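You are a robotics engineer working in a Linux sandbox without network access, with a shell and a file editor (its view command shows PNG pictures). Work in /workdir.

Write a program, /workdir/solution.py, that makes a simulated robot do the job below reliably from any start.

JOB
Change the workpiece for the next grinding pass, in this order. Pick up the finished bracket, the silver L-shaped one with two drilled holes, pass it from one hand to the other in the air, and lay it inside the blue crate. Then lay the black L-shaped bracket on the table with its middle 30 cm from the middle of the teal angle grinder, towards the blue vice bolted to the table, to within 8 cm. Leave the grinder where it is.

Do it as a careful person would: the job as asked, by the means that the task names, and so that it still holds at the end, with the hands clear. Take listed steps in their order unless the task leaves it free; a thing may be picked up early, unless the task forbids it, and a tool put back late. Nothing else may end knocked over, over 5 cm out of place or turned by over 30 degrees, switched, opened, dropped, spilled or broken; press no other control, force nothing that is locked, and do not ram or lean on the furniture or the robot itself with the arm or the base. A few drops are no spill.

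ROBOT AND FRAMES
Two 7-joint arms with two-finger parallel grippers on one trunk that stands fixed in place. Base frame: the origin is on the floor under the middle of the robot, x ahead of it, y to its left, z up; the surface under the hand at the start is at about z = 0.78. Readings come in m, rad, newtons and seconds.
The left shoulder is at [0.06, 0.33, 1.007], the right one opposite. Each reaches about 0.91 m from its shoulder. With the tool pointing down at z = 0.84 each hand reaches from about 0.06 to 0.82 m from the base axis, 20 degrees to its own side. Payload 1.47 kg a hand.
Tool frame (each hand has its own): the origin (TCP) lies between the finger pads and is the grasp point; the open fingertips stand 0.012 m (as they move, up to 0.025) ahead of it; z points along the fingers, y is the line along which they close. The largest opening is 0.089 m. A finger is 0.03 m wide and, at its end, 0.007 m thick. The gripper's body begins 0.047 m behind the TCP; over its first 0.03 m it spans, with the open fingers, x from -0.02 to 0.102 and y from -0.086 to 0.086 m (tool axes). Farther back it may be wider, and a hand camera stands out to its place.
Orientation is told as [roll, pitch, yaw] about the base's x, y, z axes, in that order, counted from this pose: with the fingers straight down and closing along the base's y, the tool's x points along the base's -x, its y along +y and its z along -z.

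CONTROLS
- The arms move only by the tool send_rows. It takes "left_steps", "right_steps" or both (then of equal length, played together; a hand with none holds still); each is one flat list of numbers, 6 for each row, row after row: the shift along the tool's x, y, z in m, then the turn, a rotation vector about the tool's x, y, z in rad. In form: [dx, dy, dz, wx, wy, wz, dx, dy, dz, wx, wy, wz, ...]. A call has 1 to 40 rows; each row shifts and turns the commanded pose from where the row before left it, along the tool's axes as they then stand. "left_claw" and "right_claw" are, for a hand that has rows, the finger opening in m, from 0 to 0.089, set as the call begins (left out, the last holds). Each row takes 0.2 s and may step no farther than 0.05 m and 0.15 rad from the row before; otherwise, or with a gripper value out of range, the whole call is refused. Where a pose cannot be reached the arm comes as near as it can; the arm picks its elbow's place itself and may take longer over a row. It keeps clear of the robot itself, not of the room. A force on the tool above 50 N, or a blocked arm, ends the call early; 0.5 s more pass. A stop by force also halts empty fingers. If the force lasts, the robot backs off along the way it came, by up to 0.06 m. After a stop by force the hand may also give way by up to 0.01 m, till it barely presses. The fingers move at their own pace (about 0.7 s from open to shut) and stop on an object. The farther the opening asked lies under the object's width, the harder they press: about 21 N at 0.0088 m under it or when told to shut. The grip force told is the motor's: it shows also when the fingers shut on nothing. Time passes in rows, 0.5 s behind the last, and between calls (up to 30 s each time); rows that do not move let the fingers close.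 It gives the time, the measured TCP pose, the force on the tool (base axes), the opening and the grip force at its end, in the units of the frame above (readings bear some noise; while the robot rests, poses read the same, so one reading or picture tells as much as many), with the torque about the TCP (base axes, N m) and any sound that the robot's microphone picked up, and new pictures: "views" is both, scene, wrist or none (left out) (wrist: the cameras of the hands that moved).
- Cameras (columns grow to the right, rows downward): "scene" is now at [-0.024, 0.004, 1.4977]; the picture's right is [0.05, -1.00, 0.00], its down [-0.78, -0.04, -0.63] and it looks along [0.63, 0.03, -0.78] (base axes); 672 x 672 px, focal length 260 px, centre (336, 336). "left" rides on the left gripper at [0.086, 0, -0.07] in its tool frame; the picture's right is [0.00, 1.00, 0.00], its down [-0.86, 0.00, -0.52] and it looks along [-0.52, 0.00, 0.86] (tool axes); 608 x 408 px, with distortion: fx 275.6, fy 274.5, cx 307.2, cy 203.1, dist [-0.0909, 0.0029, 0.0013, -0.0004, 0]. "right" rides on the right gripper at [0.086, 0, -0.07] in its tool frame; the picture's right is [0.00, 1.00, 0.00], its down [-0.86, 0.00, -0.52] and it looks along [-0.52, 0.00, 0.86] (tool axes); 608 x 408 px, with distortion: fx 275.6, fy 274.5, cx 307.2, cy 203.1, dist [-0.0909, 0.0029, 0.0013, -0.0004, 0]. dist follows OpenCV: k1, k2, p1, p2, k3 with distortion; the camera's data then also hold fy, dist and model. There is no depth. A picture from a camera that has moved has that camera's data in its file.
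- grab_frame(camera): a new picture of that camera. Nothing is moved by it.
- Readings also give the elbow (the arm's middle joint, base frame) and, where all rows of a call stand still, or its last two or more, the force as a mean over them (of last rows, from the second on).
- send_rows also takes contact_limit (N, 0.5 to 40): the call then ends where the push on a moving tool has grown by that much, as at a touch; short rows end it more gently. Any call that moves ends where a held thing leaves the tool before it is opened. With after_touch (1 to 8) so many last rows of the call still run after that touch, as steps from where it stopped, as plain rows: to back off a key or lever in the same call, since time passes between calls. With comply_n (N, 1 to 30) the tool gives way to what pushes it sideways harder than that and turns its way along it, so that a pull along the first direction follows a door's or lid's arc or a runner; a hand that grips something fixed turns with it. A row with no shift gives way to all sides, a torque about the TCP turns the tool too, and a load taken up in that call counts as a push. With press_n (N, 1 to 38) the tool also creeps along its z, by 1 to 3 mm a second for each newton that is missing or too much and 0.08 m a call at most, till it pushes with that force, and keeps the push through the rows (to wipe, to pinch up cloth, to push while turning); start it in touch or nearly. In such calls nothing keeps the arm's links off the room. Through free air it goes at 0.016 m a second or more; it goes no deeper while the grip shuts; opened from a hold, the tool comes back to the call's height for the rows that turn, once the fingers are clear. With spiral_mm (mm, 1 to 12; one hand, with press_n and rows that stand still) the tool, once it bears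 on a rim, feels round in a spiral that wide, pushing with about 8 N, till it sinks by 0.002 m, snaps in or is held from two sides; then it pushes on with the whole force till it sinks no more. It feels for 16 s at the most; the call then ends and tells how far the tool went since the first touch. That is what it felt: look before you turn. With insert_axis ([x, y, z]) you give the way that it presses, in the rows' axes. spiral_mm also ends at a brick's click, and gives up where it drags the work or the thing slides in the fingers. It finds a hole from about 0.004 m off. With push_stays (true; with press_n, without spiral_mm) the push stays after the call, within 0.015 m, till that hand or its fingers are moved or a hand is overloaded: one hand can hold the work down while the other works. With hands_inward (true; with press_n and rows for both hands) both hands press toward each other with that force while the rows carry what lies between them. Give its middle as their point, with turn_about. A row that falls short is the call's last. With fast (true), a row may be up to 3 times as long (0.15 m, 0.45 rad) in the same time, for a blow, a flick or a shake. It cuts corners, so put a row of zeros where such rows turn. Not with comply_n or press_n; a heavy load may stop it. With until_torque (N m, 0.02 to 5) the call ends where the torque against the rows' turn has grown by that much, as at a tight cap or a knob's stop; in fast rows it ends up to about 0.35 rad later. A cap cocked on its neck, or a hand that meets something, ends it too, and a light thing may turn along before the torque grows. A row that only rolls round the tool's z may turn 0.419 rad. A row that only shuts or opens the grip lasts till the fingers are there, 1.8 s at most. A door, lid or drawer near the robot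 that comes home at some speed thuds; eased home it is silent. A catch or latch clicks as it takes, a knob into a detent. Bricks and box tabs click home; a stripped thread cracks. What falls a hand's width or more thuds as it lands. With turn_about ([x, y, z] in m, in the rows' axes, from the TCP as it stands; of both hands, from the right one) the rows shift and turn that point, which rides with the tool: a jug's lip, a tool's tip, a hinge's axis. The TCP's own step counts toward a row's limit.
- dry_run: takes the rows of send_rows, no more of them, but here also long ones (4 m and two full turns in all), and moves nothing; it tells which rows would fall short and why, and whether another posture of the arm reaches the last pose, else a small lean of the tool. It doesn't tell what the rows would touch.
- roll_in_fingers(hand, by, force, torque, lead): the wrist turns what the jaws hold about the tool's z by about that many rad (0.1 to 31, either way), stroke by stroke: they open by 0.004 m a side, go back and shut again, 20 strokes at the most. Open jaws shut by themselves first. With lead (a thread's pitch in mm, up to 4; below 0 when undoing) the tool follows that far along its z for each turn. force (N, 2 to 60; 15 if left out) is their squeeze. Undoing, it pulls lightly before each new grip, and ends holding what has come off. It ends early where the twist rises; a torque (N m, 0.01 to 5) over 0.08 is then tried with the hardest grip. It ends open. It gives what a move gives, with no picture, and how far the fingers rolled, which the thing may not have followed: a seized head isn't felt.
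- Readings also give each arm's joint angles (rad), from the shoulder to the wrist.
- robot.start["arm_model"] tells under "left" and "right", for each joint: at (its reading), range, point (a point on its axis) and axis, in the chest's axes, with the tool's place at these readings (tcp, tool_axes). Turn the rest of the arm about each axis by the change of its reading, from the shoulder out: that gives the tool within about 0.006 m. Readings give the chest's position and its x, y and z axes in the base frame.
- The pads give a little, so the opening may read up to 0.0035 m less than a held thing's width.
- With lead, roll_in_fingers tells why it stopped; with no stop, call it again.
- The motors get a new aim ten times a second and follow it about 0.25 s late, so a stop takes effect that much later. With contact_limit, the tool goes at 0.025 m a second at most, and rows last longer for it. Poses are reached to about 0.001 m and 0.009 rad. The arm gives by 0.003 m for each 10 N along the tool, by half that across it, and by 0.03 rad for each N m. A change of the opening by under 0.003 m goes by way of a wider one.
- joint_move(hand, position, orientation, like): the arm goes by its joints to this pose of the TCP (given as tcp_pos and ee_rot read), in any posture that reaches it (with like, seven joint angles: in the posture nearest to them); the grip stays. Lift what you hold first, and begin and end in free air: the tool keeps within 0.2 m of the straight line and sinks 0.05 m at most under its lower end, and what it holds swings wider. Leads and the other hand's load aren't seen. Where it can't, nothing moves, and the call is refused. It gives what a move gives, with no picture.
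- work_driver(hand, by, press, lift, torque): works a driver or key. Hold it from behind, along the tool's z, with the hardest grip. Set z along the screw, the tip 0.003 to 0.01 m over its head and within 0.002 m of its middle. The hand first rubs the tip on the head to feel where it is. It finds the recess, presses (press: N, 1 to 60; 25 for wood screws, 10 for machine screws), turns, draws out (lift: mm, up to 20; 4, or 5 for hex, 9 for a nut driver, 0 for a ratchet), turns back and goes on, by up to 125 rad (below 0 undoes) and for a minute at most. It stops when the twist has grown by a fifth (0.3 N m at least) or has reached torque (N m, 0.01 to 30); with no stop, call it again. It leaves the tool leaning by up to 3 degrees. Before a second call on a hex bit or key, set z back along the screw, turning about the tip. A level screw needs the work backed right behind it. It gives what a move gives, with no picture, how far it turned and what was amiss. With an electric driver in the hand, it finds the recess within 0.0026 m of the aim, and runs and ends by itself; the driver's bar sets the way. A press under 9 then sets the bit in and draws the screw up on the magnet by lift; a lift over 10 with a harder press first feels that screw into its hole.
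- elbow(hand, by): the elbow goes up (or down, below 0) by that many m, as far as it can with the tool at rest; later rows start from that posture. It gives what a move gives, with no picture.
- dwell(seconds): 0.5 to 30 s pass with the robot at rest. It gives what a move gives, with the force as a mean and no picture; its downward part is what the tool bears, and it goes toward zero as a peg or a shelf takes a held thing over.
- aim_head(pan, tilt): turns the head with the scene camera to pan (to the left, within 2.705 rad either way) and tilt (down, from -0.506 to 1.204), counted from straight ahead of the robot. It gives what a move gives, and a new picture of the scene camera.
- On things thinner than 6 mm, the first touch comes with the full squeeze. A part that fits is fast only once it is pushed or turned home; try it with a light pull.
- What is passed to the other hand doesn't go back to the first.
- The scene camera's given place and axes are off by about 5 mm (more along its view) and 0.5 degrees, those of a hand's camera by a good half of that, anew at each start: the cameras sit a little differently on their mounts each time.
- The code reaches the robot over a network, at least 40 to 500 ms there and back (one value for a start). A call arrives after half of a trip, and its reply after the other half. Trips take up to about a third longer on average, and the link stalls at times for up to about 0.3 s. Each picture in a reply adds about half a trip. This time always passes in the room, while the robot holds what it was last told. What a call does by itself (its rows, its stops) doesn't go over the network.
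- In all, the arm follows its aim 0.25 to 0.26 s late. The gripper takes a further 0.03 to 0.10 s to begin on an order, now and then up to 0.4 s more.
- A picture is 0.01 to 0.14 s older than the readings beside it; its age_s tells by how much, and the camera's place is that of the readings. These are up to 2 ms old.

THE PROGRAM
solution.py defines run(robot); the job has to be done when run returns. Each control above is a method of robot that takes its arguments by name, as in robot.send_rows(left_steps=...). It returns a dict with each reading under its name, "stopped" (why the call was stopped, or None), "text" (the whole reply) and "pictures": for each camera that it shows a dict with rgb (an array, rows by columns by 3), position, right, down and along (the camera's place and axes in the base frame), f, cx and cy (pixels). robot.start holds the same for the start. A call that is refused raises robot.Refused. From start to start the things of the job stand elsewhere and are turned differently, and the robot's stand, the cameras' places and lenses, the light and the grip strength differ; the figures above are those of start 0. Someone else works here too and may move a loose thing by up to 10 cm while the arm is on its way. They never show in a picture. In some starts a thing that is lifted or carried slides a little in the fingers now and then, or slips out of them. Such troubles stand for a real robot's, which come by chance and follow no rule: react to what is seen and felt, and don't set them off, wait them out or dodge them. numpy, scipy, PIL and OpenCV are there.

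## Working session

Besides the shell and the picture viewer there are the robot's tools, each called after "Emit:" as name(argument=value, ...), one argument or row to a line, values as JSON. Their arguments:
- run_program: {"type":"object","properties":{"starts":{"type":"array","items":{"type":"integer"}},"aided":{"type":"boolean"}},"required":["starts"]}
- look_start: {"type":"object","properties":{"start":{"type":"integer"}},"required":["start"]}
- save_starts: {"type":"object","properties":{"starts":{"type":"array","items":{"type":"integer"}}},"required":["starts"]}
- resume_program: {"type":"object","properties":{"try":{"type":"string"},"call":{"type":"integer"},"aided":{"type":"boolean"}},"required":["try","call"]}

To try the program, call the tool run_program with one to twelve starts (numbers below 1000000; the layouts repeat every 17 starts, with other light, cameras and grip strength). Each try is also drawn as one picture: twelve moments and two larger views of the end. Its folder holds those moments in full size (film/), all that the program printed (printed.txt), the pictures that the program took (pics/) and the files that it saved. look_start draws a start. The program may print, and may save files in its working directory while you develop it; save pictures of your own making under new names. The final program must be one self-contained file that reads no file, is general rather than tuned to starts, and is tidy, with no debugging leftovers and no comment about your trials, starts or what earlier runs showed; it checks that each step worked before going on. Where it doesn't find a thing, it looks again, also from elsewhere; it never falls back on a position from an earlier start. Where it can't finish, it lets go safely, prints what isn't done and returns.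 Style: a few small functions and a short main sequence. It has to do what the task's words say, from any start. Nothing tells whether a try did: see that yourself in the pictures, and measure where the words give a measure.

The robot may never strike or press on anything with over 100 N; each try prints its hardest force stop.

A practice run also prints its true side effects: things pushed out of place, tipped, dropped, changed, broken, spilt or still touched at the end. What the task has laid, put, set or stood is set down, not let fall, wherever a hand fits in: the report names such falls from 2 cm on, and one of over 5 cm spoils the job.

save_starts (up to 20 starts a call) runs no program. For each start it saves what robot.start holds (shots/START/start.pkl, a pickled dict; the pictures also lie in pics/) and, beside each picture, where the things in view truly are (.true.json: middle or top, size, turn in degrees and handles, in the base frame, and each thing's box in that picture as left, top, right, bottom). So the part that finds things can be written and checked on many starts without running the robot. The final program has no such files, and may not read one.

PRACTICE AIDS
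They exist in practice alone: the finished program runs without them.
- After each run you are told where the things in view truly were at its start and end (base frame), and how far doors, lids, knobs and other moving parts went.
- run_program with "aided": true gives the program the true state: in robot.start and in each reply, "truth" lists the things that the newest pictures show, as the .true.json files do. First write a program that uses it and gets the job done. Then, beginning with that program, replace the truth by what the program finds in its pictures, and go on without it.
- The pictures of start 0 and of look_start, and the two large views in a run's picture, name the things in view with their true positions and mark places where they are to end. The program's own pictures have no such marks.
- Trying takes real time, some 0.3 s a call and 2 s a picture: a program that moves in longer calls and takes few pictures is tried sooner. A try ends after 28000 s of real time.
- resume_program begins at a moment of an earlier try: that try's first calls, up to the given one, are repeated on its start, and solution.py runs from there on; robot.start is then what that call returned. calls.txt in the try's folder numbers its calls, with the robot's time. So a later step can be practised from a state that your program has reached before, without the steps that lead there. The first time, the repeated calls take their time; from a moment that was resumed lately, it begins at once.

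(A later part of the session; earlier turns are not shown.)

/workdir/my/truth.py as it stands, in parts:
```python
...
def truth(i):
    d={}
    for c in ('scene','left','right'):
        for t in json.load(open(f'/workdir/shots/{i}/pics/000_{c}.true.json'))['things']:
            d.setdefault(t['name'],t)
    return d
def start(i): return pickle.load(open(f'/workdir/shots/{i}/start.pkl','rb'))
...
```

```bash
cd /workdir; python3 -c "
import pickle,cv2,numpy as np
ims=[]
for i in (3,5,10,13):
    s=pickle.load(open(f'shots/{i}/start.pkl','rb'))
    im=s['pictures']['right']['rgb'][:,:,::-1].copy()
    cv2.putText(im,str(i),(5,25),0,1,(0,0,255),2)
    ims.append(im)
cv2.imwrite(f'my/sheetw.png',np.vstack([np.hstack(ims[j:j+2]) for j in (0,2)]))
for i in range(20):
    s=pickle.load(open(f'shots/{i}/start.pkl','rb'))
    p=s['pictures']
    print(i,p['scene']['position'],p['scene']['f'],p['scene']['rgb'].shape,p['scene'].get('dist'),'|',p['left']['f'],p['left']['rgb'].shape,np.round(p['left']['position']-s['left_tcp_pos'],3),p['left']['along'],p['left']['dist'][:2], np.round(p['right']['position']-s['right_tcp_pos'],3), s['left_ee_rot'],s['right_ee_rot'])
    print('    ',s['left_joint angles'],s['right_joint angles'])
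"
```

```text
0 [-0.024   0.004   1.4977] 260.5 (672, 672, 3) None | 275.6 (408, 608, 3) [-0.086  0.001  0.07 ] [ 5.159e-01  5.000e-04 -8.567e-01] [-0.0909  0.0029] [-0.086 -0.001  0.069] [0.0, 0.0, 0.0] [0.0, 0.0, 0.0]
     [0.85, -0.553, -0.538, 2.175, -0.274, 1.459, -2.73] [0.688, -0.211, -0.01, 1.981, -0.003, 1.372, -2.464]
1 [-0.0348 -0.0033  1.4854] 265.7 (672, 672, 3) None | 275.6 (408, 608, 3) [-0.086 -0.001  0.07 ] [ 0.5176 -0.002  -0.8557] [-0.0909  0.0029] [-0.086  0.001  0.069] [0.0, 0.0, 0.0] [0.0, 0.0, 0.0]
     [0.916, -0.543, -0.513, 2.231, -0.26, 1.4, -2.63] [0.742, -0.232, -0.072, 1.955, -0.016, 1.419, -2.466]
2 [-0.025  -0.0025  1.4963] 306.6 (672, 672, 3) None | 275.6 (408, 608, 3) [-0.086  0.001  0.07 ] [ 5.171e-01  2.000e-04 -8.559e-01] [-0.0909  0.0029] [-0.087 -0.001  0.069] [0.0, 0.0, 0.0] [0.0, 0.0, 0.0]
     [-1.11, -0.524, 0.522, 1.948, 0.253, 1.655, 2.515] [0.703, -0.007, 0.075, 1.543, 0.0, 1.606, -2.363]
3 [-0.0387  0.0018  1.4818] 301.3 (672, 672, 3) None | 275.6 (408, 608, 3) [-0.086  0.     0.07 ] [ 0.516  -0.0021 -0.8566] [-0.0909  0.0029] [-0.087  0.     0.069] [0.0, 0.0, 0.0] [0.0, 0.0, 0.0]
     [-1.063, -0.494, 0.504, 1.979, 0.23, 1.602, 2.539] [0.258, 0.325, 0.44, 1.429, -0.138, 1.419, -2.443]
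4 [-3.1600e-02 -9.0000e-04  1.4886e+00] 321.2 (672, 672, 3) None | 275.6 (408, 608, 3) [-0.086  0.001  0.07 ] [ 5.178e-01 -6.000e-04 -8.555e-01] [-0.0909  0.0029] [-0.087 -0.001  0.069] [0.0, 0.0, 0.0] [0.0, 0.0, 0.0]
     [-0.7, -0.269, 0.358, 2.065, 0.096, 1.332, 2.765] [0.635, -0.143, 0.061, 1.73, 0.009, 1.555, -2.447]
5 [-3.2000e-02  9.0000e-04  1.4881e+00] 321.5 (672, 672, 3) None | 275.6 (408, 608, 3) [-0.086  0.     0.07 ] [ 0.5189 -0.0012 -0.8548] [-0.0909  0.0029] [-0.088 -0.     0.069] [0.0, 0.0, 0.0] [0.0, -0.002, 0.0]
     [-0.703, -0.298, 0.229, 1.995, 0.068, 1.438, 2.649] [0.864, -0.075, 0.079, 1.574, 0.003, 1.641, -2.199]
6 [-2.3900e-02  6.0000e-04  1.4977e+00] 264.6 (672, 672, 3) None | 275.6 (408, 608, 3) [-0.086 -0.001  0.07 ] [ 5.177e-01 -3.000e-04 -8.555e-01] [-0.0909  0.0029] [-0.085  0.001  0.069] [0.0, 0.0, 0.0] [0.0, 0.0, 0.0]
     [-1.646, -0.271, 0.44, 1.822, 0.113, 1.567, 1.92] [0.616, -0.12, 0.101, 1.791, 0.012, 1.471, -2.424]
7 [-0.0375  0.      1.4828] 279.5 (672, 672, 3) None | 275.6 (408, 608, 3) [-0.087  0.001  0.07 ] [ 5.165e-01  3.000e-04 -8.563e-01] [-0.0909  0.0029] [-0.086 -0.001  0.069] [0.0, 0.0, 0.0] [0.0, 0.0, 0.0]
     [-0.815, -0.728, 0.485, 2.173, 0.316, 1.632, 2.721] [0.646, -0.148, 0.065, 1.936, 0.01, 1.354, -2.435]
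8 [-0.0247  0.0035  1.4967] 256.5 (672, 672, 3) None | 275.6 (408, 608, 3) [-0.086  0.     0.07 ] [ 5.174e-01 -4.000e-04 -8.557e-01] [-0.0909  0.0029] [-0.087 -0.001  0.069] [0.0, 0.0, 0.0] [0.0, 0.0, 0.0]
     [-0.682, -0.644, 0.265, 2.18, 0.157, 1.59, 2.676] [0.721, 0.017, 0.077, 1.525, -0.002, 1.599, -2.344]
9 [-0.0322 -0.0066  1.4883] 296.3 (672, 672, 3) None | 275.6 (408, 608, 3) [-0.086 -0.001  0.07 ] [ 0.5161 -0.0011 -0.8565] [-0.0909  0.0029] [-0.086  0.001  0.069] [0.0, 0.0, 0.0] [0.0, 0.0, 0.0]
     [-0.66, -0.342, 0.351, 2.084, 0.117, 1.382, 2.791] [0.459, 0.15, 0.239, 1.436, -0.035, 1.559, -2.445]
10 [-0.0278 -0.0039  1.493 ] 315.4 (672, 672, 3) None | 275.6 (408, 608, 3) [-0.086  0.     0.07 ] [ 5.183e-01 -2.000e-04 -8.552e-01] [-0.0909  0.0029] [-0.087 -0.     0.069] [0.0, 0.0, 0.0] [0.0, 0.0, 0.0]
     [1.223, -0.785, -0.628, 2.053, -0.436, 1.751, -2.477] [0.161, 0.265, 0.501, 1.461, -0.127, 1.449, -2.478]
11 [-0.0255 -0.0021  1.4957] 275.8 (672, 672, 3) None | 275.6 (408, 608, 3) [-0.086 -0.001  0.07 ] [ 0.5182 -0.0015 -0.8553] [-0.0909  0.0029] [-0.085  0.002  0.067] [0.0, 0.0, 0.0] [0.0, 0.0, 0.0]
     [1.508, -1.059, -0.834, 2.037, -0.745, 1.878, -2.402] [0.789, -0.25, -0.12, 1.908, -0.03, 1.482, -2.468]
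12 [-2.3200e-02  2.0000e-04  1.4988e+00] 304.2 (672, 672, 3) None | 275.6 (408, 608, 3) [-0.086  0.001  0.07 ] [ 0.518   0.001  -0.8554] [-0.0909  0.0029] [-0.087 -0.001  0.069] [0.0, 0.0, 0.0] [0.0, 0.0, 0.0]
     [-1.452, -0.496, 0.885, 1.838, 0.377, 1.63, 2.534] [0.724, 0.031, 0.082, 1.504, -0.003, 1.606, -2.335]
13 [-3.2100e-02  5.0000e-04  1.4881e+00] 279.0 (672, 672, 3) None | 275.6 (408, 608, 3) [-0.086 -0.     0.07 ] [ 5.17e-01  4.00e-04 -8.56e-01] [-0.0909  0.0029] [-0.087  0.001  0.069] [0.0, 0.0, 0.0] [0.0, 0.0, 0.0]
     [-1.285, -0.4, 0.738, 1.997, 0.267, 1.452, 2.52] [0.712, 0.005, 0.075, 1.539, 0.0, 1.597, -2.353]
14 [-0.0242  0.0036  1.4975] 278.8 (672, 672, 3) None | 275.6 (408, 608, 3) [-0.086  0.     0.07 ] [ 5.170e-01  3.000e-04 -8.559e-01] [-0.0909  0.0029] [-0.087 -0.     0.069] [0.0, 0.0, 0.0] [0.0, 0.0, 0.0]
     [-1.258, -0.422, 0.656, 2.042, 0.255, 1.445, 2.463] [0.646, -0.138, 0.07, 1.958, 0.01, 1.321, -2.428]
15 [-0.034  -0.0024  1.4861] 299.3 (672, 672, 3) None | 275.6 (408, 608, 3) [-0.087 -0.001  0.07 ] [ 5.172e-01 -1.000e-04 -8.558e-01] [-0.0909  0.0029] [-0.085  0.     0.069] [0.0, 0.0, -0.001] [-0.002, -0.002, -0.002]
     [1.173, -0.684, -0.457, 2.058, -0.286, 1.71, -2.374] [0.733, -0.211, -0.066, 1.752, -0.016, 1.599, -2.475]
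16 [-0.0229  0.0055  1.4996] 317.8 (672, 672, 3) None | 275.6 (408, 608, 3) [-0.086  0.001  0.07 ] [ 5.175e-01  4.000e-04 -8.558e-01] [-0.0909  0.0029] [-0.086 -0.001  0.069] [0.0, 0.0, 0.0] [0.0, 0.0, 0.0]
     [-0.709, -0.401, 0.316, 2.039, 0.122, 1.487, 2.716] [0.644, -0.148, 0.059, 1.838, 0.009, 1.452, -2.438]
17 [-0.0215  0.0056  1.5015] 309.4 (672, 672, 3) None | 275.6 (408, 608, 3) [-0.087 -0.     0.07 ] [ 0.5168  0.0026 -0.8561] [-0.0909  0.0029] [-0.085  0.     0.069] [0.0, 0.0, 0.0] [0.0, 0.0, 0.0]
     [0.668, -0.538, -0.328, 2.032, -0.166, 1.625, -2.766] [0.492, 0.108, 0.182, 1.653, -0.019, 1.384, -2.464]
18 [-0.0369 -0.0028  1.4835] 266.5 (672, 672, 3) None | 275.6 (408, 608, 3) [-0.087 -0.001  0.07 ] [ 0.5179 -0.0017 -0.8554] [-0.0909  0.0029] [-0.085  0.001  0.069] [0.0, 0.0, 0.0] [0.0, 0.0, 0.0]
     [-1.108, -0.579, 0.754, 2.053, 0.386, 1.538, 2.684] [0.33, 0.035, 0.164, 1.754, -0.005, 1.353, -2.646]
19 [-0.0241  0.0015  1.4975] 265.5 (672, 672, 3) None | 275.6 (408, 608, 3) [-0.087  0.001  0.07 ] [ 5.166e-01 -2.000e-04 -8.562e-01] [-0.0909  0.0029] [-0.086 -0.001  0.069] [0.0, 0.0, 0.0] [0.0, 0.0, 0.0]
     [1.429, -0.962, -0.648, 2.016, -0.555, 1.923, -2.33] [0.726, 0.014, 0.082, 1.611, -0.002, 1.515, -2.334]
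```

View /workdir/runs/002_start6/pics/000_scene.png

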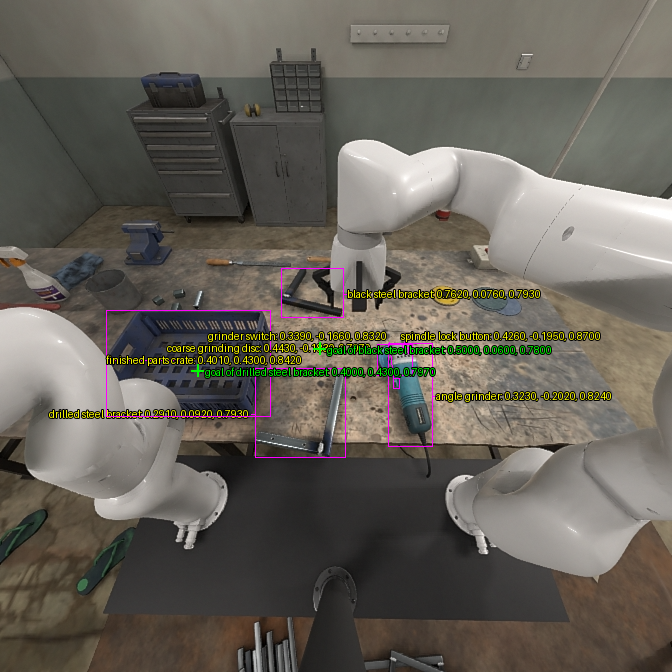

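View /workdir/my/sheetw.png

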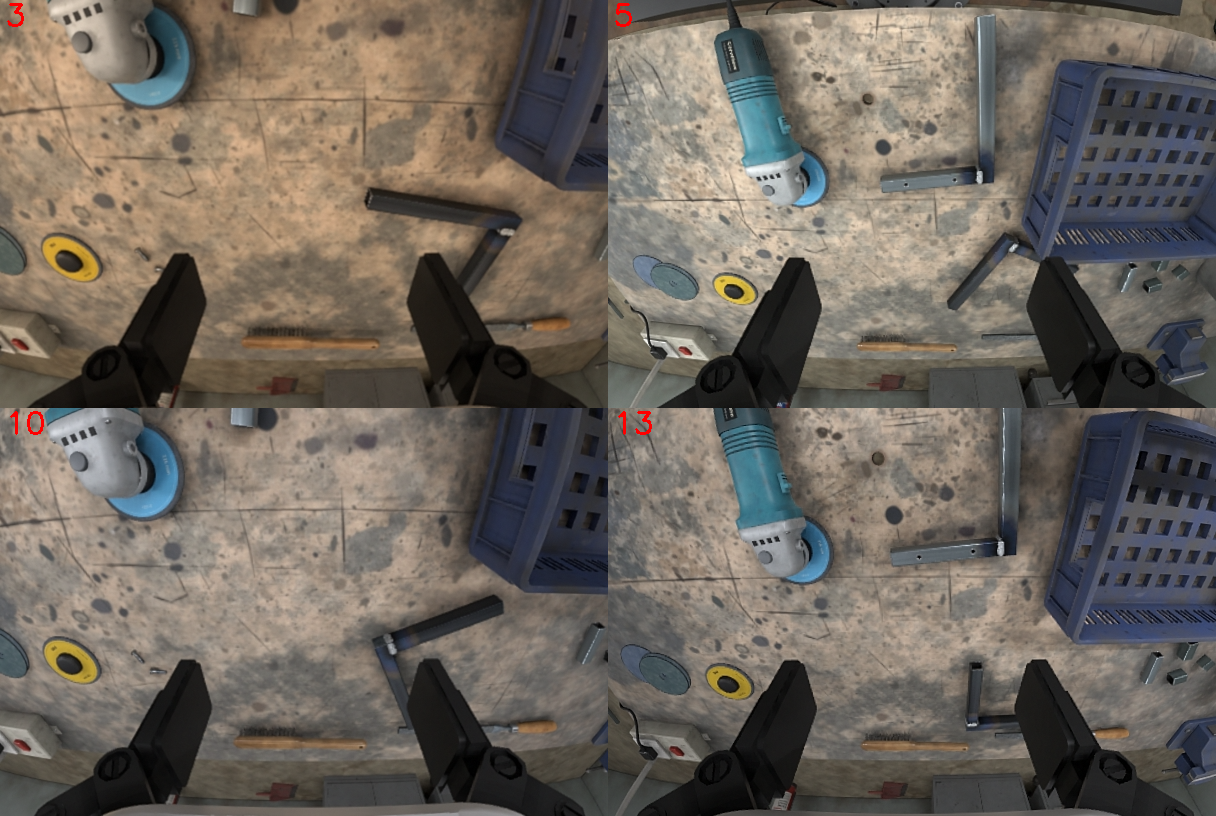

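```bash
cd /workdir; cat > my/cam.py <<'E'
import numpy as np, cv2
def project(p, pts):
    d=np.asarray(pts,float)-p['position']
    z=d@p['along']; zz=np.maximum(z,1e-3)
    x=d@p['right']/zz; y=d@p['down']/zz
    if p.get('dist') is not None:
        k1,k2,p1,p2,k3=p['dist']; r2=x*x+y*y; bad=r2>3.6
        g=1+k1*r2+k2*r2*r2+k3*r2**3
        x,y=x*g+2*p1*x*y+p2*(r2+2*x*x), y*g+p1*(r2+2*y*y)+2*p2*x*y
        x=np.where(bad,1e3,x)
    return np.stack([p['cx']+p['f']*x,p['cy']+p.get('fy',p['f'])*y],-1)
def patch(p,c,yaw,z,half,res):
    t=np.arange(-half,half,res); U,V=np.meshgrid(t,-t)
    cs,sn=np.cos(yaw),np.sin(yaw)
    P=np.stack([c[0]+cs*U-sn*V,c[1]+sn*U+cs*V,np.full_like(U,z)],-1)
    uv=project(p,P).astype(np.float32)
    return cv2.remap(p['rgb'],uv[...,0],uv[...,1],cv2.INTER_CUBIC)
E
cd my; python3 -c "
from cam import *; from truth import *
ims=[]
for i,n in ((5,'drilled steel bracket'),(15,'black steel bracket'),(0,'black steel bracket')):
    s=start(i);t=truth(i)[n]
    im=patch(s['pictures']['right'],t['centre'],np.radians(t['yaw']),0.805,0.16,0.0008)[:,:,::-1].copy()
    a,b=np.array(t['size'][:2])/2/0.0008
    cv2.rectangle(im,(int(200-a),int(200-b)),(int(200+a),int(200+b)),(0,255,0),1)
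    ims.append(im)
cv2.imwrite('v.png',np.hstack(ims))
"
```

```text
(no output)
```

View /workdir/my/v.png

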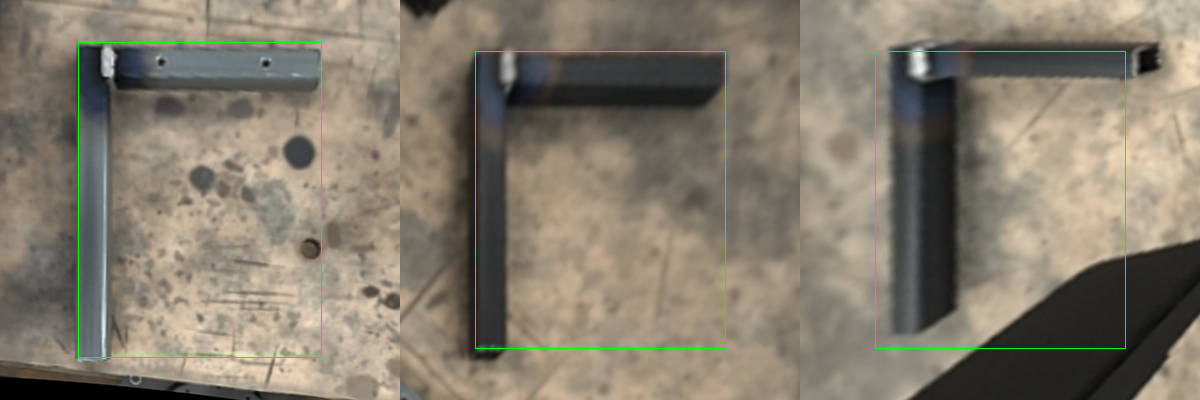

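```bash
cd /workdir; cat > my/base_exp.py <<'E'
import numpy as np, cv2, pickle, time, os
from scipy.spatial.transform import Rotation as Rot
DOWN=np.diag([-1.,1,-1])
def Rz(a): return Rot.from_euler('z',a).as_matrix()
def Ry(a): return Rot.from_euler('y',a).as_matrix()
def tool(camdir,tilt=0.):
    return Rz(camdir+np.pi)@DOWN@Ry(tilt)   # tilt>0: fingers point to the camera's side
class B:
    def __init__(s,robot): s.r=robot; s.s=robot.start; s.n=0
    def pose(s,h): return np.array(s.s[h+'_tcp_pos']), Rot.from_euler('xyz',s.s[h+'_ee_rot']).as_matrix()@DOWN
    def rows(s,h,p,R,n):
        p0,R0=s.pose(h); w=Rot.from_matrix(R0.T@R).as_rotvec()/n; out=[]
        for k in range(n):
            out+=list((R0@Rot.from_rotvec(w*k).as_matrix()).T@(np.array(p)-p0)/n)+list(w)
        return [float(x) for x in out]
    def move(s,goals,step=0.04,turn=0.13,dry=False,**kw):
        n=1
        for h,(p,R) in goals.items():
            p0,R0=s.pose(h)
            n=max(n,int(np.ceil(np.linalg.norm(p-p0)/step)),int(np.ceil(Rot.from_matrix(R0.T@R).magnitude()/turn)))
        a={h+'_steps':s.rows(h,p,R,n) for h,(p,R) in goals.items()}
        if dry: return s.r.dry_run(**a)
        s.s=s.r.send_rows(**a,**kw)
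        for h,(p,R) in goals.items():
            p0,R0=s.pose(h)
            print('move',h,np.round(p,3),'err',np.round(p0-p,4),round(Rot.from_matrix(R0.T@R).magnitude(),3),s.s['stopped'],s.s[h+'_joint angles'],s.s['clock'])
        return s.s
    def grip(s,h,w,n=1):
        s.s=s.r.send_rows(**{h+'_steps':[0.]*6*n,h+'_claw':w}); print('grip',h,s.s[h+'_width'],s.s[h+'_grip_force'],s.s['stopped'])
    def weigh(s,h):
        s.s=s.r.dwell(seconds=1.5); print('weigh',h,s.s[h+'_wrist_force'],s.s[h+'_ft_torque'],'tool torque',np.round(s.pose(h)[1].T@s.s[h+'_ft_torque'],2),s.s[h+'_width'],s.s[h+'_grip_force'])
    def jm(s,h,p,R,like=None):
        kw={} if like is None else {'like':[float(x) for x in like]}
        try:
            s.s=s.r.joint_move(hand=h,position=[float(x) for x in p],orientation=[float(x) for x in Rot.from_matrix(R@DOWN).as_euler('xyz')],**kw)
            print('jm',h,np.round(s.pose(h)[0]-p,4),s.s['stopped'],s.s[h+'_joint angles'],s.s['clock'])
        except s.r.Refused as e: print('REFUSED',e)
    def pic(s,c):
        r=s.r.grab_frame(camera=c); return r
def bracket(t):
    a=np.radians(t['yaw']-90); u=np.array([np.cos(a),np.sin(a),0]); v=np.array([-u[1],u[0],0])
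    return np.array(t['centre'])-u*t['size'][1]/2-v*t['size'][0]/2,u,v,a
E
cp my/base_exp.py solution.py; cat >> solution.py <<'E'
def run(robot):
    print(os.getcwd(), os.path.exists('/workdir/my'))
    b=B(robot); T={t['name']:t for t in robot.start['truth']}
    c,u,v,a=bracket(T['drilled steel bracket'])
    b.jm('right',[0.33,-0.55,1.12],tool(0.),[-0.7,-0.4,0,1.9,0,1.6,-0.7])
    b.jm('left',[0.2,0.68,1.12],tool(0.8),[-1.2,-0.4,0,1.9,0,1.6,-0.4])
    print(b.s['text'])
    r=robot.aim_head(pan=0.2,tilt=0.95); print(r.keys())
    b.move({'right':(np.array([0.5,0.0,1.1]),tool(0,0.3))},views='wrist')
    print(b.move({'right':(np.array([0.9,0.0,0.8]),tool(0,0.0))},dry=True))
    g=c+u*0.08+v*0.0125; g[2]=0.805
    R=tool(a+np.pi)
    b.move({'right':(g+[0,0,0.12],R)},views='wrist',right_claw=0.06)
    r=b.pic('right'); print(r.keys())
    b.move({'right':(g+[0,0,0.02],R)})
    b.grip('right',0.036)
    b.move({'right':(g+[0,0,-0.02],R)},step=0.004,contact_limit=4)
    print(b.s['text'])
    z=b.pose('right')[0][2]+0.003
    for s in (0.08,0.11,0.14,0.18):
        g=c+u*s+v*0.0125; g[2]=z
        b.move({'right':(g+[0,0,0.04],R)},right_claw=0.06)
        b.weigh('right')
        b.move({'right':(g,R)},step=0.015)
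        b.grip('right',0.)
        b.move({'right':(g+[0,0,0.15],R)},step=0.02)
        b.weigh('right'); b.weigh('right')
        b.pic('right'); b.pic('scene')
        b.move({'right':(g+[0,0,0.03],R)},step=0.02)
        b.move({'right':(g,R)},step=0.004,contact_limit=12)
        b.grip('right',0.06)
        b.move({'right':(g+[0,0,0.04],R)})
    print(b.s['text'])
E
```

```text
(no output)
```

Emit:
run_program(
  starts=[0],
  aided=true,
)

```text
start 0: the program ran to its end; ended at 92 s after 62 calls; force stops 0; side effects: none; picture: runs/003_start0/film.png
truly, at the start (base frame, m): drilled steel bracket middle [0.385, 0.1, 0.793], turned -83.0 degrees; finished parts crate middle [0.451, 0.48, 0.842], turned -90.0 degrees; black steel bracket middle [0.746, 0.034, 0.793], turned 167.0 degrees; work table top [0.65, 0.05, 0.78], turned -90.0 degrees; spindle lock button middle [0.475, -0.145, 0.87], slid to -0.0 (shut 0.0, open 0.004); grinder switch middle [0.388, -0.116, 0.832], slid to -0.0 (shut 0.0, open 0.01); angle grinder middle [0.373, -0.152, 0.824], turned 9.0 degrees; coarse grinding disc middle [0.493, -0.133, 0.797], turned 9.0 degrees
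truly, at the end (base frame, m): drilled steel bracket middle [0.386, 0.1, 0.793], turned -83.0 degrees; finished parts crate middle [0.451, 0.48, 0.842], turned -90.0 degrees; black steel bracket middle [0.746, 0.034, 0.793], turned 167.0 degrees; work table top [0.65, 0.05, 0.78], turned -90.0 degrees; grinder switch middle [0.388, -0.116, 0.832], slid to -0.0 (shut 0.0, open 0.01); angle grinder middle [0.373, -0.152, 0.824], turned 9.0 degrees; spindle lock button middle [0.475, -0.145, 0.87], slid to -0.0 (shut 0.0, open 0.004); coarse grinding disc middle [0.493, -0.133, 0.797], turned 9.0 degrees
truly, parts that move: spindle lock button slides from 0 (shut) to 4 (open) mm: -0 at the start, -0 to -0 on the way, -0 at the end; grinder switch slides from 0 (shut) to 10 (open) mm: -0 at the start, -0 to -0 on the way, -0 at the end
orque [ 0.21 -0.23 -0.01] 0.0247 20.6
move right [0.361 0.182 0.837] err [-0.0003 -0.0015  0.0002] 0.017 None [0.304, 0.803, 0.965, 1.641, -0.745, 1.096, 1.367] 68.7
move right [0.361 0.182 0.807] err [0.0003 0.0009 0.0028] 0.007 stopped in row 8 (right hand): the force on the tool changed by as much as was asked; the commanded pose now lies on the row's line, as far along as the tool got [0.33, 0.85, 0.925, 1.632, -0.759, 1.061, 1.37] 71.2
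grip right 0.0595 0.0 None
move right [0.361 0.182 0.847] err [ 0.0002 -0.0007 -0.0014] 0.01 None [0.302, 0.789, 0.963, 1.628, -0.705, 1.103, 1.34] 73.1
move right [0.321 0.177 0.847] err [-0.0001 -0.0008 -0.0002] 0.004 None [0.297, 0.724, 0.99, 1.74, -0.684, 1.068, 1.4] 74.1
weigh right [-0.1, -0.7, -0.2] [0.03, 0.0, 0.01] tool torque [ 0.03  0.   -0.01] 0.0595 0.0
move right [0.321 0.177 0.807] err [-0.0012  0.0007  0.0006] 0.006 None [0.323, 0.791, 0.949, 1.758, -0.763, 1.005, 1.445] 77.3
grip right 0.0256 20.7 None
move right [0.321 0.177 0.957] err [-0.0008 -0.0003  0.0023] 0.006 None [0.257, 0.604, 1.107, 1.587, -0.55, 1.302, 1.323] 80.6
weigh right [-0.1, 0.6, -2.3] [-0.1, 0.14, -0.02] tool torque [-0.08 -0.15  0.02] 0.025 21.2
weigh right [-1.0, 0.9, -3.5] [-0.1, 0.13, 0.03] tool torque [-0.08 -0.14 -0.03] 0.025 21.0
move right [0.321 0.177 0.837] err [ 0.0006  0.0002 -0.0019] 0.013 None [0.295, 0.749, 0.991, 1.751, -0.73, 1.047, 1.433] 86.9
move right [0.321 0.177 0.807] err [0.0009 0.     0.0031] 0.003 None [0.319, 0.787, 0.951, 1.754, -0.752, 1.011, 1.438] 89.0
grip right 0.0596 0.0 None
move right [0.321 0.177 0.847] err [-0.0001 -0.0006 -0.0023] 0.007 None [0.293, 0.733, 0.993, 1.738, -0.688, 1.066, 1.401] 91.8
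clock: 91.8
left_tcp_pos: [0.2002, 0.6803, 1.1201]
left_ee_rot: [-0.002, 0.0, -2.342]
left_wrist_force: [-0.1, 0.2, 0.8]
left_ft_torque: [-0.01, 0.02, 0.01]
left_width: 0.089
left_grip_force: 0.0
left_joint angles: [-1.126, -0.325, -0.051, 1.93, -0.017, 1.536, -0.374]
left_elbow: [0.038, 0.2908, 1.3035]
right_tcp_pos: [0.321, 0.1767, 0.8451]
right_ee_rot: [0.0, -0.007, -3.019]
right_wrist_force: [-1.0, 0.5, -1.0]
right_ft_torque: [0.03, -0.02, -0.05]
right_width: 0.0596
right_grip_force: 0.2
right_joint angles: [0.293, 0.733, 0.993, 1.738, -0.688, 1.066, 1.401]
right_elbow: [0.2551, -0.2252, 1.2069]
right joints allow a turn about the tool's z of: [1.92, -4.712]
chest position: [0.0, -0.0001, 1.007]
chest axes: [[1.0, 0.0, 0.0], [0.0, 1.0, 0.0001], [0.0, -0.0001, 1.0]]
head pan, tilt: [0.199, 0.948]
```

```bash
cd /workdir/runs/003_start0; ls . pics; head -c 6500 printed.txt | cut -c1-900; echo ......; grep weigh printed.txt
```

```text
.:
calls.txt
film
film.png
pics
printed.txt
solution.py

pics:
000_left.json
000_left.png
000_right.json
000_right.png
000_scene.json
000_scene.png
004_scene.json
004_scene.png
005_right.json
005_right.png
007_right.json
007_right.png
009_right.json
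009_right.png
022_right.json
022_right.png
023_scene.json
023_scene.png
038_right.json
038_right.png
039_scene.json
039_scene.png
054_right.json
054_right.png
055_scene.json
055_scene.png
070_right.json
070_right.png
071_scene.json
071_scene.png
/workdir/runs/003_start0 True
jm right [-0.0006 -0.0004 -0.0001] None [-0.648, -0.422, -0.028, 2.012, -0.012, 1.548, -0.672] 2.8
jm left [-0.0002  0.0007  0.0001] None [-1.129, -0.325, -0.049, 1.93, -0.016, 1.536, -0.374] 6.2
clock: 6.2
left_tcp_pos: [0.1998, 0.6807, 1.1201]
left_ee_rot: [0.0, 0.0, -2.339]
left_wrist_force: [-0.5, -0.5, 0.1]
left_ft_torque: [0.03, -0.01, 0.02]
left_width: 0.089
left_grip_force: 0.0
left_joint angles: [-1.129, -0.325, -0.049, 1.93, -0.016, 1.536, -0.374]
left_elbow: [0.038, 0.2908, 1.3035]
right_tcp_pos: [0.3299, -0.5501, 1.12]
right_ee_rot: [0.002, 0.002, -3.14]
right_wrist_force: [-0.8, -0.5, -0.5]
right_ft_torque: [-0.03, 0.03, -0.01]
right_width: 0.0886
right_grip_force: 0.0
right_joint angles: [-0.646, -0.422, -0.028, 2.012, -0.012, 1.55, -0.674]
right_elbow: [0.0036, -0.2889, 1.2974]
chest position: [0.0, 0.0, 1.007]
chest axes: [[1.0, 0.0001, 0.0], [-0.0001, 1.0, 0.0], [0.0, 0.0, 1.0]]
head pan, tilt: [0.052, 0.894]
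dict_keys(['stopped', 'text', 'clock', 'left_tcp_pos', 'left_ee_rot', 'left_wrist_force', 'left_ft_torque', 'left_width', 'left_grip_force', 'left_joint angles', 'left_elbow', 'right_tcp_pos', 'right_ee_rot', 'right_wrist_force', 'right_ft_torque', 'right_width', 'right_grip_force', 'right_joint angles', 'right_elbow', 'chest position', 'chest axes', 'head pan, tilt', 'truth', 'pictures'])
move right [0.5 0.  1.1] err [-0.0008 -0.0025  0.0002] 0.004 None [-0.49, 0.164, 1.309, 1.67, -0.393, 1.234, 0.897] 11.8
{'stopped': None, 'text': 'right hand would fall short: row 7, 8, 9, 10, 11, 12, 13 (row 7: the arm is stretched; short by 0.005 m and 0.0 rad; no clear posture reaches the last pose from here)', 'right hand would fall short': 'row 7, 8, 9, 10, 11, 12, 13 (row 7: the arm is stretched; short by 0.005 m and 0.0 rad; no clear posture reaches the last pose from here)', 'truth': [{'name': 'drilled steel bracket', 'centre': [0.385, 0.1, 0.793], 'size': [0.194, 0.252, 0.029], 'yaw': -83.0, 'tilt': 1, 'foot_top_z': [0.777, 0.809]}, {'name': 'finished parts crate', 'centre': [0.451, 0.48, 0.842], 'size': [0.4, 0.3, 0.12], 'yaw': -90.0, 'tilt': 1, 'foot_top_z': [0.78, 0.904], 'handles': [[0.451, 0.675, 0.887], [0.451, 0.285, 0.887]]}, {'name': 'black steel bracket', 'centre': [0.746, 0.034, 0.793], 'size': [0.2, 0.237, 0.029], 'yaw': 167.0, 'tilt': 1, 'foot_top_z': [0.777, 0.809]}, {'name': 'work 
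move right [0.42  0.189 0.925] err [0.001  0.0036 0.0009] 0.001 None [0.368, 0.834, 0.977, 1.272, -0.677, 1.37, 1.187] 14.6
dict_keys(['stopped', 'text', 'taken', 'truth', 'pictures'])
move right [0.42  0.189 0.825] err [ 0.0014 -0.0008 -0.0003] 0.001 None [0.342, 0.939, 0.922, 1.417, -0.773, 1.169, 1.246] 16.6
grip right 0.036 0.1 None
move right [0.42  0.189 0.785] err [-0.0003 -0.0013  0.0194] 0.001 stopped in row 7 (right hand): the force on the tool changed by as much as was asked; the commanded pose now lies on the row's line, as far along as the tool got [0.351, 0.958, 0.897, 1.436, -0.787, 1.127, 1.257] 19.6
clock: 19.6
left_tcp_pos: [0.2002, 0.6804, 1.12]
left_ee_rot: [-0.002, 0.0, -2.342]
left_wrist_force: [-0.9, 0.3, 0.4]
left_ft_torque: [-0.01, -0.01, 0.02]
left_width: 0.089
left_grip_force: 0.1
left_joint angles: [-1.127, -0.326, -0.049, 1.93, -0.017, 1.536, -0.374]
left_elbow: [0.038, 0.2908, 1.3035]
right_tcp_pos: [0.4201, 0.1882, 0.8044]
right_ee_rot: [0.0, 0.0, -3.02]
right_wrist_force: [0.4, 0.8, 0.6]
right_ft_torque: [-0.01, -0.01, 0.01]
right_width: 0.036
right_grip_force: 0.1
right_joint angles: [0.351, 0.958, 0.897, 1.436, -0.787, 1.127, 1.257]
right_elbow: [0.2888, -0.2028, 1.1466]
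right joints allow a turn about the tool's z of: [2.618, -4.363]
chest position: [0.0, 0.0, 1.007]
chest axes: [[1.0, 0.0, 0.0], [0.0, 1.0, 0.0], [0.0, 0.0, 1.0]]
head pan, tilt: [0.199, 0.948]
stopped in row 7 (right hand): the force on the tool changed by as much as was asked; the commanded pose now lies on the row's line, as far along as the tool got
move right [0.42  0.189 0.847] err [-0.0005 -0.0001  0.0005] 0.001 None [0.347, 0.897, 0.925, 1.407, -0.733, 1.201, 1.23] 20.5
weigh right [-0.7, 0.0, 0.8] [0.01, 0.01, 0.02] tool torque [ 0.01 -0.01 -0.02] 0.0599 0.0
move right [0.42  0.189 0.807] err [0.     0.0022 0.0004] 0.001 None [0.37, 0.949, 0.878, 1.421, -0.763, 1.131, 1.244] 23.7
grip right 0.0248 20.7 None
move right [0.42  0.189 0.957] err [-0.0005  0.     -0.0007] 0.005 None [0.363, 0.805, 1.004, 1.236, -0.658, 1.428, 1.173] 27.0
weigh right [0.6, 0.7, -6.0] [0.25, 0.02, 0.0] tool torque [ 0.25  0.01 -0.  ] 0.0248 21.1
weigh right [0.4, 0.2, -6.0] [0.22, 0.04, 0.0] tool torque [ 0.22 -0.01  0.  ] 0.0248 21.0
move right [0.42  0.189 0.837] err [-0.0008 -0.0014  0.0001] 0.006 None [0.34, 0.915, 0.93, 1.419, -0.756, 1.187, 1.248] 33.1
move right [0.42  0.189 0.807] err [0.0005 0.0006 0.0006] 0.007 None [0.363, 0.958, 0.892, 1.417, -0.778, 1.143, 1.248] 35.2
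grip right 0.0594 0.0 None
move right [0.42  0.189 0.847] err [ 0.0007 -0.001  -0.0018] 0.006 None [0.346, 0.899, 0.918, 1.408, -0.73, 1.192, 1.232] 37.2
move right [0.391 0.186 0.847] err [0.0001 0.001  0.0004] 0.007 None [0.318, 0.852, 0.956, 1.515, -0.731, 1.161, 1.285] 38.1
weigh right [-0.1, 0.3, -0.7] [0.02, -0.02, 0.0] tool torque [ 0.02  0.02 -0.  ] 0.0594 0.1
move right [0.391 0.186 0.807] err [-0.0009  0.0001  0.0013] 0.006 None [0.344, 0.895, 0.904, 1.539, -0.766, 1.093, 1.307] 41.3
grip right 0.0247 21.2 None
move right [0.391 0.186 0.957] err [0.0001 0.0008 0.0003] 0.004 None [0.326, 0.747, 1.037, 1.351, -0.634, 1.391, 1.229] 44.6
weigh right [0.5, -0.8, -5.7] [0.2, 0.22, -0.04] tool torque [ 0.22 -0.2   0.04] 0.0247 21.1
weigh right [0.0, 0.0, -5.6] [0.21, 0.2, 0.04] tool torque [ 0.23 -0.17 -0.04] 0.0247 21.0
move right [0.391 0.186 0.837] err [-0.0015
......
weigh right [-0.7, 0.0, 0.8] [0.01, 0.01, 0.02] tool torque [ 0.01 -0.01 -0.02] 0.0599 0.0
weigh right [0.6, 0.7, -6.0] [0.25, 0.02, 0.0] tool torque [ 0.25  0.01 -0.  ] 0.0248 21.1
weigh right [0.4, 0.2, -6.0] [0.22, 0.04, 0.0] tool torque [ 0.22 -0.01  0.  ] 0.0248 21.0
weigh right [-0.1, 0.3, -0.7] [0.02, -0.02, 0.0] tool torque [ 0.02  0.02 -0.  ] 0.0594 0.1
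weigh right [0.5, -0.8, -5.7] [0.2, 0.22, -0.04] tool torque [ 0.22 -0.2   0.04] 0.0247 21.1
weigh right [0.0, 0.0, -5.6] [0.21, 0.2, 0.04] tool torque [ 0.23 -0.17 -0.04] 0.0247 21.0
weigh right [0.1, -0.2, -0.2] [-0.01, 0.02, -0.01] tool torque [-0.01 -0.02  0.01] 0.0596 0.2
weigh right [-0.5, 0.0, -4.8] [0.19, 0.27, 0.01] tool torque [ 0.22 -0.25 -0.01] 0.0247 20.5
weigh right [1.0, 0.2, -5.8] [0.18, 0.25, 0.01] tool torque [ 0.21 -0.23 -0.01] 0.0247 20.6
weigh right [-0.1, -0.7, -0.2] [0.03, 0.0, 0.01] tool torque [ 0.03  0.   -0.01] 0.0595 0.0
weigh right [-0.1, 0.6, -2.3] [-0.1, 0.14, -0.02] tool torque [-0.08 -0.15  0.02] 0.025 21.2
weigh right [-1.0, 0.9, -3.5] [-0.1, 0.13, 0.03] tool torque [-0.08 -0.14 -0.03] 0.025 21.0
```

View /workdir/runs/003_start0/film.png

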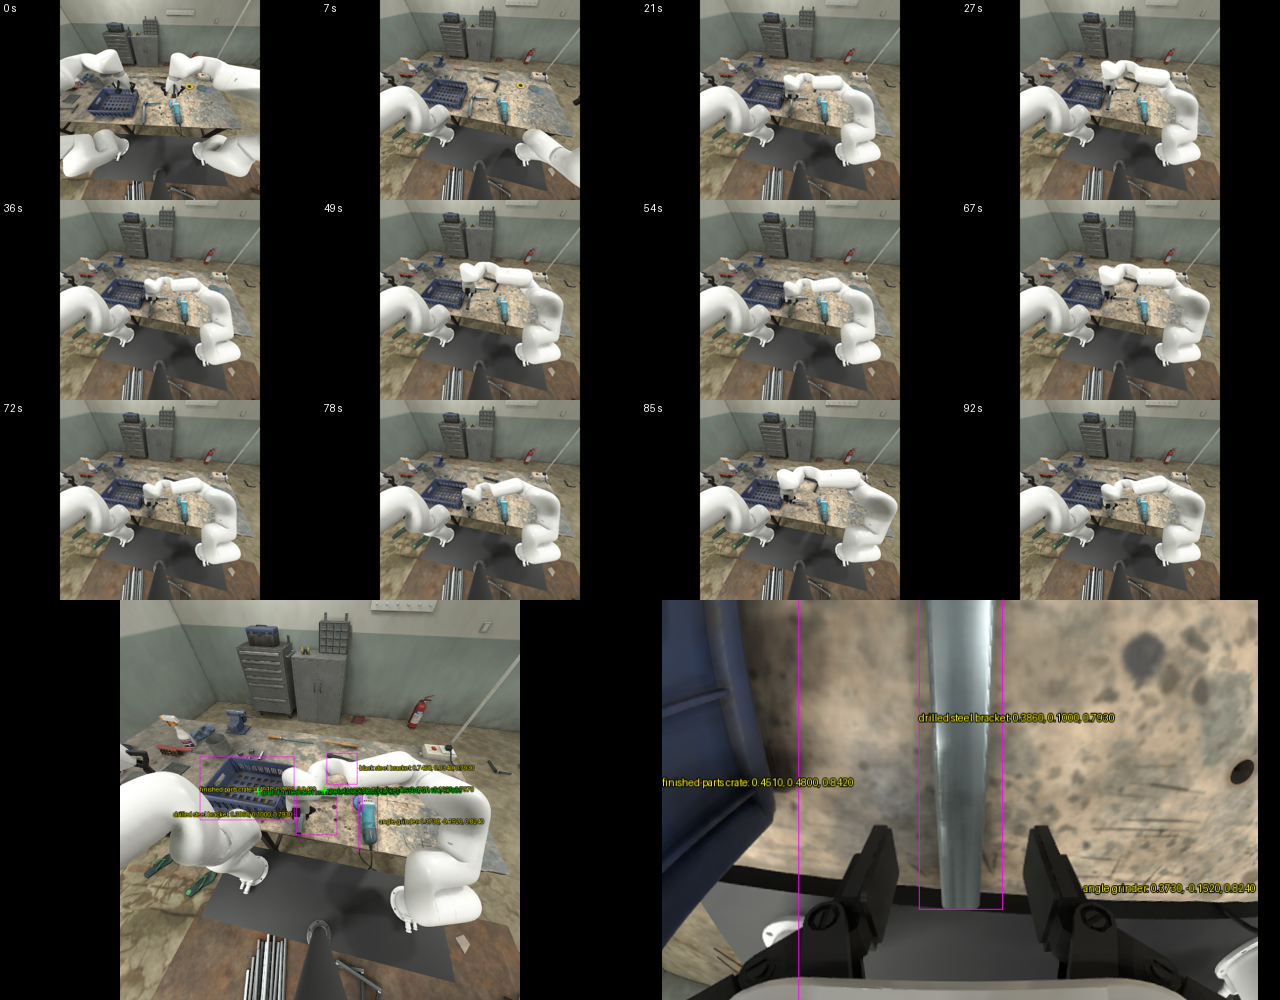

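```bash
cd /workdir/my; python3 -c "
from cam import *; from truth import *
ims=[]
i=8
s=start(i);t=truth(i)['finished parts crate'];p=s['pictures']['left']
im=cv2.resize(p['rgb'][:,:,::-1],None,fx=2,fy=2,interpolation=cv2.INTER_CUBIC)
im=(255*(im/255.)**0.7).astype(np.uint8)
c=np.array(t['centre'])
for hx,hy,z,col in ((.15,.2,.902,(0,255,0)),(.13,.18,.902,(0,255,255)),(.125,.175,.785,(0,0,255))):
    P=[]
    C=np.array([[1,1],[1,-1],[-1,-1],[-1,1],[1,1]])*[hx,hy]
    for a,b in zip(C,C[1:]):
        for k in np.linspace(0,1,20): P.append([*(c[:2]+a+(b-a)*k),z])
    for u in project(p,np.array(P)): cv2.circle(im,(int(u[0]*2),int(u[1]*2)),1,col,-1)
cv2.imwrite('v.png',im[:650,250:1150])
"
```

```text
(no output)
```

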